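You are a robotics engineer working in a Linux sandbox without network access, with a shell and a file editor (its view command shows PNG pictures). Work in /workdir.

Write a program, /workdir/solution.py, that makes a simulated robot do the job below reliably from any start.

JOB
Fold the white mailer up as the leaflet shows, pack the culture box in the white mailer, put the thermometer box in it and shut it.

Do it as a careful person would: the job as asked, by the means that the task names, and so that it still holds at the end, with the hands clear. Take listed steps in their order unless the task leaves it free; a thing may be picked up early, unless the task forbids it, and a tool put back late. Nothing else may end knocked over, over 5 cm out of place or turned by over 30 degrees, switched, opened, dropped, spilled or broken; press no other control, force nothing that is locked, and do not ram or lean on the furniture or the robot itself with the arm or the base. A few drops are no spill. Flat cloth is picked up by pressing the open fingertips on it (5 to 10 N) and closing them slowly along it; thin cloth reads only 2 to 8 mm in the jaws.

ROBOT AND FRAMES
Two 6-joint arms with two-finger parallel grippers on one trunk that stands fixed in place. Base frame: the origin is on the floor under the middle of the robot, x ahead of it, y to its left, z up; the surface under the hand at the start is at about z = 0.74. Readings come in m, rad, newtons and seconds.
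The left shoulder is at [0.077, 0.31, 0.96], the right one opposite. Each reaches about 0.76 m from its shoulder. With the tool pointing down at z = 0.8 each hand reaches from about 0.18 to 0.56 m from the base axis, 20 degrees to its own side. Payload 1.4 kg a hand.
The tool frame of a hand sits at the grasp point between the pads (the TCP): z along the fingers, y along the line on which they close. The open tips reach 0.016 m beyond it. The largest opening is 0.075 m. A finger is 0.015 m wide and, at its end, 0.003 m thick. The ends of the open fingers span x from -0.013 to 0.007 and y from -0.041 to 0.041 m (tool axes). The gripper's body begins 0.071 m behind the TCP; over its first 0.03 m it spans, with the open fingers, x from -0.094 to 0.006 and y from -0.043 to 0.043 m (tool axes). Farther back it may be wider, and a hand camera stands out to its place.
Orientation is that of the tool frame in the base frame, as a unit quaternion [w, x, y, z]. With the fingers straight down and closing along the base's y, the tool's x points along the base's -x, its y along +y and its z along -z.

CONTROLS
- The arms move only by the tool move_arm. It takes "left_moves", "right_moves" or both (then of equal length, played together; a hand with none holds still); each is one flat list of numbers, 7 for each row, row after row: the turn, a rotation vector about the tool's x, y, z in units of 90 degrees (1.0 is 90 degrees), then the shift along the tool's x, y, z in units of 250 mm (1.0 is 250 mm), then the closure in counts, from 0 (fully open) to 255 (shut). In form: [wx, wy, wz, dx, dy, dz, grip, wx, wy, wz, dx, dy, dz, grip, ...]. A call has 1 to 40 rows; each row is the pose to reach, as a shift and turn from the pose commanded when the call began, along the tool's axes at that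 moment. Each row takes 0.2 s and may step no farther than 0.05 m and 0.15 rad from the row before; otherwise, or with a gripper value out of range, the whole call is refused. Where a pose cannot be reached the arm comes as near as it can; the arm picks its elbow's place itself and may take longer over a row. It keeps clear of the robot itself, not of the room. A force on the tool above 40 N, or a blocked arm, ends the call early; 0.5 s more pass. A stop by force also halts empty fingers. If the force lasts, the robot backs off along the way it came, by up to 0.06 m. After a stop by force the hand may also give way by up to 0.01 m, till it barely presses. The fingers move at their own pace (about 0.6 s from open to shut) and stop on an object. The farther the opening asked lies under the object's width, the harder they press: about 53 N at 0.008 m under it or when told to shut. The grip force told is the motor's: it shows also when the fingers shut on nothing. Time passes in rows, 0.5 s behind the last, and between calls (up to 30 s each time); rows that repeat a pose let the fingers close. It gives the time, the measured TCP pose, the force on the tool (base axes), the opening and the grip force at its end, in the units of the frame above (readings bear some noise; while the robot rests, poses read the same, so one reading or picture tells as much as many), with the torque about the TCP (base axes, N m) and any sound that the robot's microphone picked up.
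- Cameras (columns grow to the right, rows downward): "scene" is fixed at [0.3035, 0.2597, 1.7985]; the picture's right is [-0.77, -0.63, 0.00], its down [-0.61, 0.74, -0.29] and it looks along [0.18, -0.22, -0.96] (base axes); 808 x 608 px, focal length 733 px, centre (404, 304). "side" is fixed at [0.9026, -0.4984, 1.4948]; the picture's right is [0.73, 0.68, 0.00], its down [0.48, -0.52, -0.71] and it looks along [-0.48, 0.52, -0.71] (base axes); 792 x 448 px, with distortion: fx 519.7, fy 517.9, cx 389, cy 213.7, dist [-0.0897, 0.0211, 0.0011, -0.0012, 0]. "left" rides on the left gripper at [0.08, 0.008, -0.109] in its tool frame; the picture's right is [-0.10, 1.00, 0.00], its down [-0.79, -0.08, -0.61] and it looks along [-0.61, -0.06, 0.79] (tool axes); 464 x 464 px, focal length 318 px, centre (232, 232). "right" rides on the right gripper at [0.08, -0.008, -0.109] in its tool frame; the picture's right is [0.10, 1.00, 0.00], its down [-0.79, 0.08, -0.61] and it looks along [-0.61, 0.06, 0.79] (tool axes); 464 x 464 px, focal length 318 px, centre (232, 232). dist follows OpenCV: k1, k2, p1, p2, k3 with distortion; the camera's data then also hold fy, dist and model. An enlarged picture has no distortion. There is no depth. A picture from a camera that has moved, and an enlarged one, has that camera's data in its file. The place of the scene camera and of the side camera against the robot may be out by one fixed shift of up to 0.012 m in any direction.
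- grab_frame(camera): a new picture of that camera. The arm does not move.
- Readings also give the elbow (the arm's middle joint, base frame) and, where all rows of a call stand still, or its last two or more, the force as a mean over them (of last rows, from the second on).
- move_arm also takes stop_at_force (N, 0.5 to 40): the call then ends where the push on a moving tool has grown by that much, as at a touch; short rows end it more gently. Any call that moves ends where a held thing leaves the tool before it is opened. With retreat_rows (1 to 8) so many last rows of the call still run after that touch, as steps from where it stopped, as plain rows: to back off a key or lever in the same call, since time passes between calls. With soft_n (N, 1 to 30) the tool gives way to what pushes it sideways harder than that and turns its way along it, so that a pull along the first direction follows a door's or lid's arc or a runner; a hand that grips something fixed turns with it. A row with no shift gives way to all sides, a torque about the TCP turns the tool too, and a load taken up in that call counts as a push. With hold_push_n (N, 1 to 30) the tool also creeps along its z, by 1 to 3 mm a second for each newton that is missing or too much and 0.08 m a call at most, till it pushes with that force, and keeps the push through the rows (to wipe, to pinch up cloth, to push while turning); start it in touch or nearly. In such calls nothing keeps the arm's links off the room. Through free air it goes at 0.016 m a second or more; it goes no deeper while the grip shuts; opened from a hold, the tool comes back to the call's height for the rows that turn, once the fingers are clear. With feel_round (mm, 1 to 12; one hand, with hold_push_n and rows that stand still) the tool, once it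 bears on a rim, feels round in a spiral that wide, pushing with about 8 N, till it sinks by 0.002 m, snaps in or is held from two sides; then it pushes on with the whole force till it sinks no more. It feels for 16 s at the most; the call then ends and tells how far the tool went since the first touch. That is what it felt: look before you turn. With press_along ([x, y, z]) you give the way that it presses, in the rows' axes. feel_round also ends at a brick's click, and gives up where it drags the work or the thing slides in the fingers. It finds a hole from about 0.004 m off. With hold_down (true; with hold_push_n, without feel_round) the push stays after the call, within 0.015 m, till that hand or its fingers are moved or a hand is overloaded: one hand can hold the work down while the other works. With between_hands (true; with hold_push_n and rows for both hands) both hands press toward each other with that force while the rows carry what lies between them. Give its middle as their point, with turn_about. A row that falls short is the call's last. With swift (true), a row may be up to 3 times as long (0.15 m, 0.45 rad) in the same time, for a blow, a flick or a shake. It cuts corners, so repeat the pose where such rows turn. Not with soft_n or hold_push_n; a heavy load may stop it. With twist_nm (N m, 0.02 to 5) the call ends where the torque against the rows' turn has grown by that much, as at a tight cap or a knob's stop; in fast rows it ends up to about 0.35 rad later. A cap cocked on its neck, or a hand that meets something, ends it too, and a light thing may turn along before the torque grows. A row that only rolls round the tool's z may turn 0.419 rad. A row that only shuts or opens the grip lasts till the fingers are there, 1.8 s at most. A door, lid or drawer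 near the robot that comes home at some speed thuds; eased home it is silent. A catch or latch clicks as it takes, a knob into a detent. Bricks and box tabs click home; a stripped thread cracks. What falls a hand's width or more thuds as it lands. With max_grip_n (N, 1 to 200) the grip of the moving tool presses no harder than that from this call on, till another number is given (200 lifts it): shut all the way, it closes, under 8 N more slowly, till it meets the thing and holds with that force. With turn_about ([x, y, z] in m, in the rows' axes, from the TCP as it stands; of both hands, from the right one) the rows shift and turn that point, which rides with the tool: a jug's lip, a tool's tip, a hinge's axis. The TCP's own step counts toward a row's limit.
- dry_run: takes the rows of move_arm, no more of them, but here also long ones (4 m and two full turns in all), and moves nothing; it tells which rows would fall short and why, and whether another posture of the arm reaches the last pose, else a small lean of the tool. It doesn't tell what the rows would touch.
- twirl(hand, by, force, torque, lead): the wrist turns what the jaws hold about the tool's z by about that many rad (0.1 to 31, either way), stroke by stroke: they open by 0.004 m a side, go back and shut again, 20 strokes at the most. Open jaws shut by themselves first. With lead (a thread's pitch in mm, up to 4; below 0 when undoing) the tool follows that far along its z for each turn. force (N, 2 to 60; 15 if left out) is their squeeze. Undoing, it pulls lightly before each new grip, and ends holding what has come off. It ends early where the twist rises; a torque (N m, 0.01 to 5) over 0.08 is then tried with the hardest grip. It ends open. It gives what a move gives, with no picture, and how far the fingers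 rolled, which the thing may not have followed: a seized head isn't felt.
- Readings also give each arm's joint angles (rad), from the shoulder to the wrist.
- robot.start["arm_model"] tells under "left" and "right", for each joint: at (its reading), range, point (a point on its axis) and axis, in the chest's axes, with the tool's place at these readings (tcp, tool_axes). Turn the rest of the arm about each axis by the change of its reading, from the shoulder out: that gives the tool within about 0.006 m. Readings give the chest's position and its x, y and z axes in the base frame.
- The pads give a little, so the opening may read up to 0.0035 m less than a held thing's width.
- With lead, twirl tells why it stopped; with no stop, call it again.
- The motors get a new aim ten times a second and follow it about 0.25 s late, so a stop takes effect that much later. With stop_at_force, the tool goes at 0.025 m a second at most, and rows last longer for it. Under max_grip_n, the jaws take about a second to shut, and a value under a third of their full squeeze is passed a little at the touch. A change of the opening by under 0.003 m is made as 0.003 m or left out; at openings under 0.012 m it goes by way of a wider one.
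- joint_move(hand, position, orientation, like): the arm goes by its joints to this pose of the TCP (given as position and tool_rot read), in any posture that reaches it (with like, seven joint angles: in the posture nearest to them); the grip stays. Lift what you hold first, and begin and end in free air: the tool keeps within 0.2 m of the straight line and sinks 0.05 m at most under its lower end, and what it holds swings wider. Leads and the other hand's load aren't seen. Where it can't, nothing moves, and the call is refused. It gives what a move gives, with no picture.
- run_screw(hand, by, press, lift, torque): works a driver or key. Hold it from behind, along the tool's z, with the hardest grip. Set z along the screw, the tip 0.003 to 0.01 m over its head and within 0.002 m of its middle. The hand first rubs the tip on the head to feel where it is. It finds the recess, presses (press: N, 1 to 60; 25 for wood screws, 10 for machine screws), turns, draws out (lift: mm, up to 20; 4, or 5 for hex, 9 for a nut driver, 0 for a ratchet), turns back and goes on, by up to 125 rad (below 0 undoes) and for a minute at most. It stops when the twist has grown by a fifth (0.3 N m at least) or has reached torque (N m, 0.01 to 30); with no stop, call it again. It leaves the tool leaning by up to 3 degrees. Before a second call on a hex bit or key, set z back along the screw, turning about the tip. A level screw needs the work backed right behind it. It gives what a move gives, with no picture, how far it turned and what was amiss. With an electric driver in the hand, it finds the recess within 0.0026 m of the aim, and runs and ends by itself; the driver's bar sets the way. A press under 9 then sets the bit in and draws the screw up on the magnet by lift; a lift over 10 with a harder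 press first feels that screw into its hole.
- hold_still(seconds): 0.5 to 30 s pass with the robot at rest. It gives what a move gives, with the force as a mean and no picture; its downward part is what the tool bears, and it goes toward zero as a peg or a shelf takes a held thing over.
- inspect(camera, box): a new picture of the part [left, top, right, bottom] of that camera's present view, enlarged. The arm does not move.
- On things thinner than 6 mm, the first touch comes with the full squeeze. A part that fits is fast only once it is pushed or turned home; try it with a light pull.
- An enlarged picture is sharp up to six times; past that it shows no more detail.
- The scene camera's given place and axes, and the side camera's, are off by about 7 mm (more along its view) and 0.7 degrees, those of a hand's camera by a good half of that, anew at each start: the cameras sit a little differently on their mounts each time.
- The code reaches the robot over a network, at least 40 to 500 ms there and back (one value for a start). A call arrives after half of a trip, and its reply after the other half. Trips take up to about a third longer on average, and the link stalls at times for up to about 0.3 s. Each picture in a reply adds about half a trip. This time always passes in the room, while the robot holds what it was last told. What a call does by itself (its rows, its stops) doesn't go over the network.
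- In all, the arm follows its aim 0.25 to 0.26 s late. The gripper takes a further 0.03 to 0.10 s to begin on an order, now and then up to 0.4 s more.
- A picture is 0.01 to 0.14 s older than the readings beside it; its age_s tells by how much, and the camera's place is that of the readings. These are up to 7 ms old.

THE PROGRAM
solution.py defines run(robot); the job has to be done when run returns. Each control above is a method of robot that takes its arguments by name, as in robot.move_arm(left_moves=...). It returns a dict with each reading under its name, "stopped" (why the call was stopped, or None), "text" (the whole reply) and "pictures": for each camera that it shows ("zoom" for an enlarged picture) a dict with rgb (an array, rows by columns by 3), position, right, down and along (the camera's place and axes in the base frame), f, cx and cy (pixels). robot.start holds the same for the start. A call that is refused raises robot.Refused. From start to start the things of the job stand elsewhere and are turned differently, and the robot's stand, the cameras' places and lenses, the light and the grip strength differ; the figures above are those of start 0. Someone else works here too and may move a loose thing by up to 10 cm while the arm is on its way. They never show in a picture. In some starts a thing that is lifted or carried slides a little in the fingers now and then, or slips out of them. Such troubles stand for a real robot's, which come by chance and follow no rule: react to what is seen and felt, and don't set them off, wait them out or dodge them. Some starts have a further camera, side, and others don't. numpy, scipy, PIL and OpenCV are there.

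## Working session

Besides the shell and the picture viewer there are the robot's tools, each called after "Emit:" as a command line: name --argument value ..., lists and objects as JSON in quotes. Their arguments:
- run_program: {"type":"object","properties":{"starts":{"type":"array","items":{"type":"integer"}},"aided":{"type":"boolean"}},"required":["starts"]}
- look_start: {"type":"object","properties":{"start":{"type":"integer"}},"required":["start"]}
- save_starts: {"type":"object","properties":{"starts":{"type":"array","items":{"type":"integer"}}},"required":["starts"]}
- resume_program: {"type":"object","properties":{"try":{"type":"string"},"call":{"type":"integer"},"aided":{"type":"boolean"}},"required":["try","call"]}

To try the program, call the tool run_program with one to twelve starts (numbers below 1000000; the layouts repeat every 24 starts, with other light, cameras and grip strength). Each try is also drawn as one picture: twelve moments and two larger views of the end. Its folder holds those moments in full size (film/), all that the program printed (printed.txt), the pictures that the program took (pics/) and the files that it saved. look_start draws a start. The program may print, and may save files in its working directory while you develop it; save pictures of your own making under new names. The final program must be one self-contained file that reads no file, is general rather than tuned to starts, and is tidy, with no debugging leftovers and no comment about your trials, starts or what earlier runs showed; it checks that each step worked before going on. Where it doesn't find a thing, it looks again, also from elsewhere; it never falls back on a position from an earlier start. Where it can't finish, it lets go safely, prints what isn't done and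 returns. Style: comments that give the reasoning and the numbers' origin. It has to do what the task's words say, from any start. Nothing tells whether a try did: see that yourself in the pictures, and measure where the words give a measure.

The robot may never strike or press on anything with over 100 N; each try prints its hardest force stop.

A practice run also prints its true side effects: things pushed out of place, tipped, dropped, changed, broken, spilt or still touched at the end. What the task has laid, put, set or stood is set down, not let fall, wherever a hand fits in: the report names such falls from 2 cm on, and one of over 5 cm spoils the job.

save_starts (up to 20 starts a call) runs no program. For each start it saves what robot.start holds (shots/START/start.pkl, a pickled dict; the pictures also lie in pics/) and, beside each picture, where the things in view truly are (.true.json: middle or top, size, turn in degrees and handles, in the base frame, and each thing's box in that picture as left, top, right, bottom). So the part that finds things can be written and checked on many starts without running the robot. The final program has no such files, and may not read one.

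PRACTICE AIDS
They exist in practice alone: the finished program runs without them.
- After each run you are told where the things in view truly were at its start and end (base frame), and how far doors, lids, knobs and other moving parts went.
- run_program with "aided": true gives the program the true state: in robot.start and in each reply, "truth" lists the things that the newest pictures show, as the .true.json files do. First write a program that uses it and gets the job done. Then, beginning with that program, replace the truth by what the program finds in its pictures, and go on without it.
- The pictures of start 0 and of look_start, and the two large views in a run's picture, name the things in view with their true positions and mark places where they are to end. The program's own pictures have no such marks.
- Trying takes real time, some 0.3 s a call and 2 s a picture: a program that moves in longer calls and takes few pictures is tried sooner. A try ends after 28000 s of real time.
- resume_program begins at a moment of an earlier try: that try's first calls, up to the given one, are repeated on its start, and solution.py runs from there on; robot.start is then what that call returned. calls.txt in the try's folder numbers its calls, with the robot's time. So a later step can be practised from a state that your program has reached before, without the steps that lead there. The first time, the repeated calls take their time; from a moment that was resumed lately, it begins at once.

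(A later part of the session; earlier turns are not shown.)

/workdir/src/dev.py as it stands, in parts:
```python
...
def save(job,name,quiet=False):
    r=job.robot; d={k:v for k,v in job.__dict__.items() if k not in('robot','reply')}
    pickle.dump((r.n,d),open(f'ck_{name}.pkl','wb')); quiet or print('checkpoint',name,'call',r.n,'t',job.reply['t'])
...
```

View /tmp/m.png

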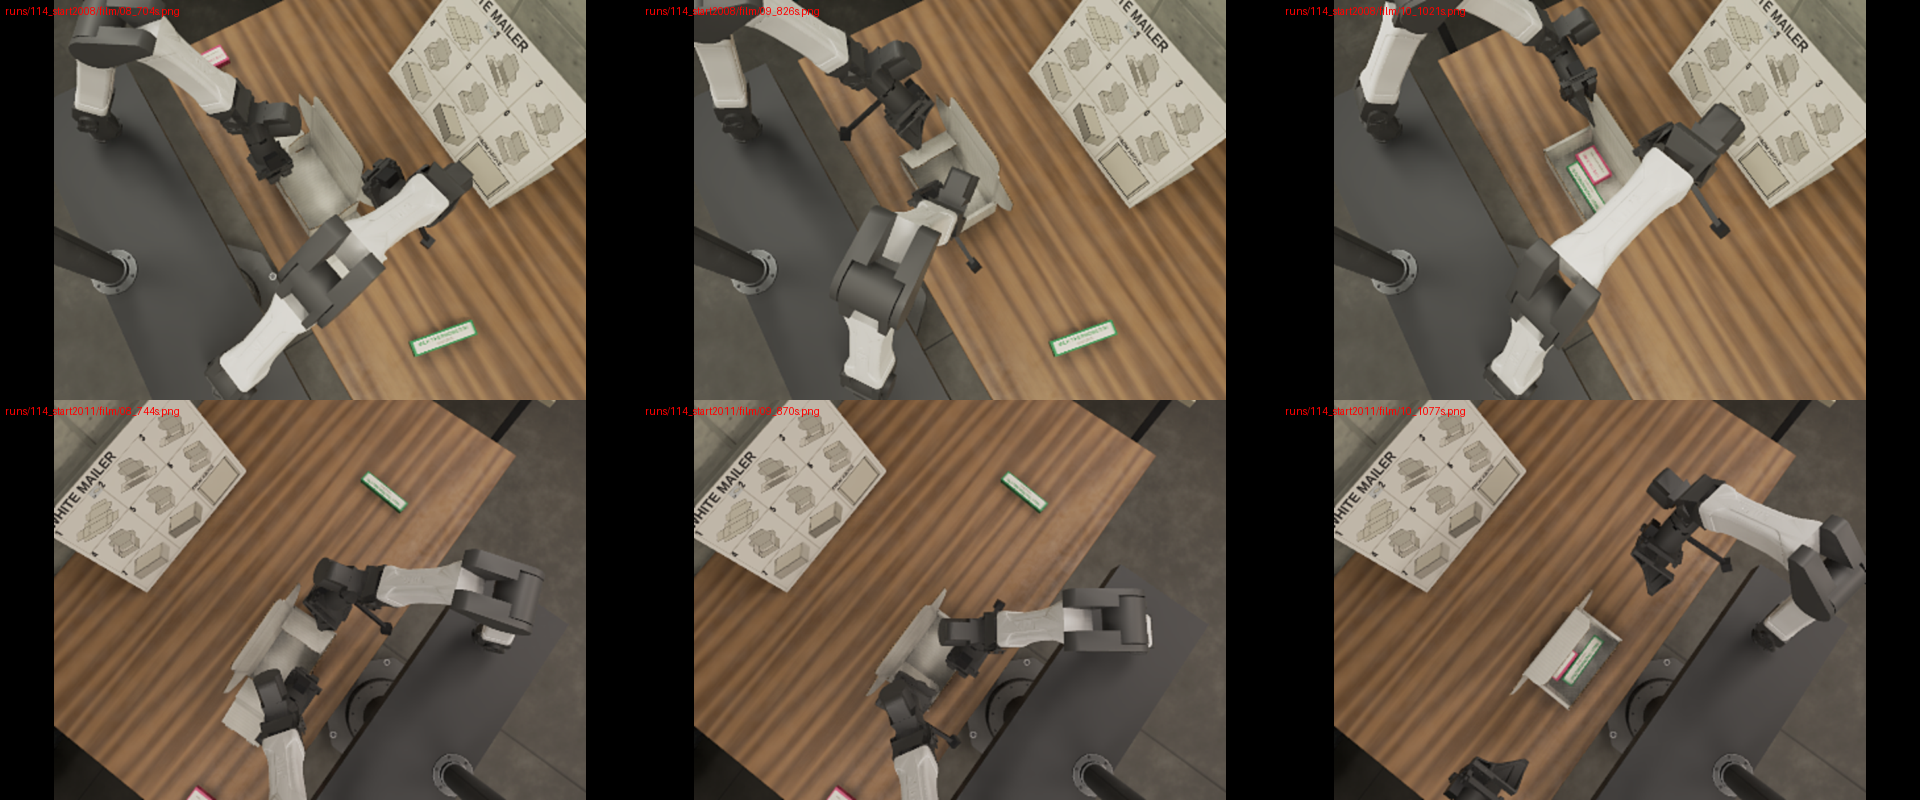

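```bash
cd /workdir && cat > /tmp/mont3.py <<'E'
import sys,glob
from PIL import Image, ImageDraw
run=sys.argv[1]; cam=sys.argv[2]
ds=sorted(glob.glob(f'runs/{run}_start*'))
W=460;H=460
M=Image.new('RGB',(W*4,H*((len(ds)+3)//4)))
for i,d in enumerate(ds):
    f=sorted(glob.glob(f'{d}/pics/*_{cam}.png'),key=lambda s:int(s.split('/')[-1].split('_')[0]))[-1]
    im=Image.open(f).convert('RGB'); im.thumbnail((W,H)); ImageDraw.Draw(im).text((5,5),f[5:],fill=(255,0,0))
    M.paste(im,(W*(i%4),H*(i//4)))
M.save(sys.argv[3])
E
python /tmp/mont3.py 114 zoom /tmp/m.png; python /tmp/mont3.py 114 right /tmp/m2.png
```

```text
(no output)
```

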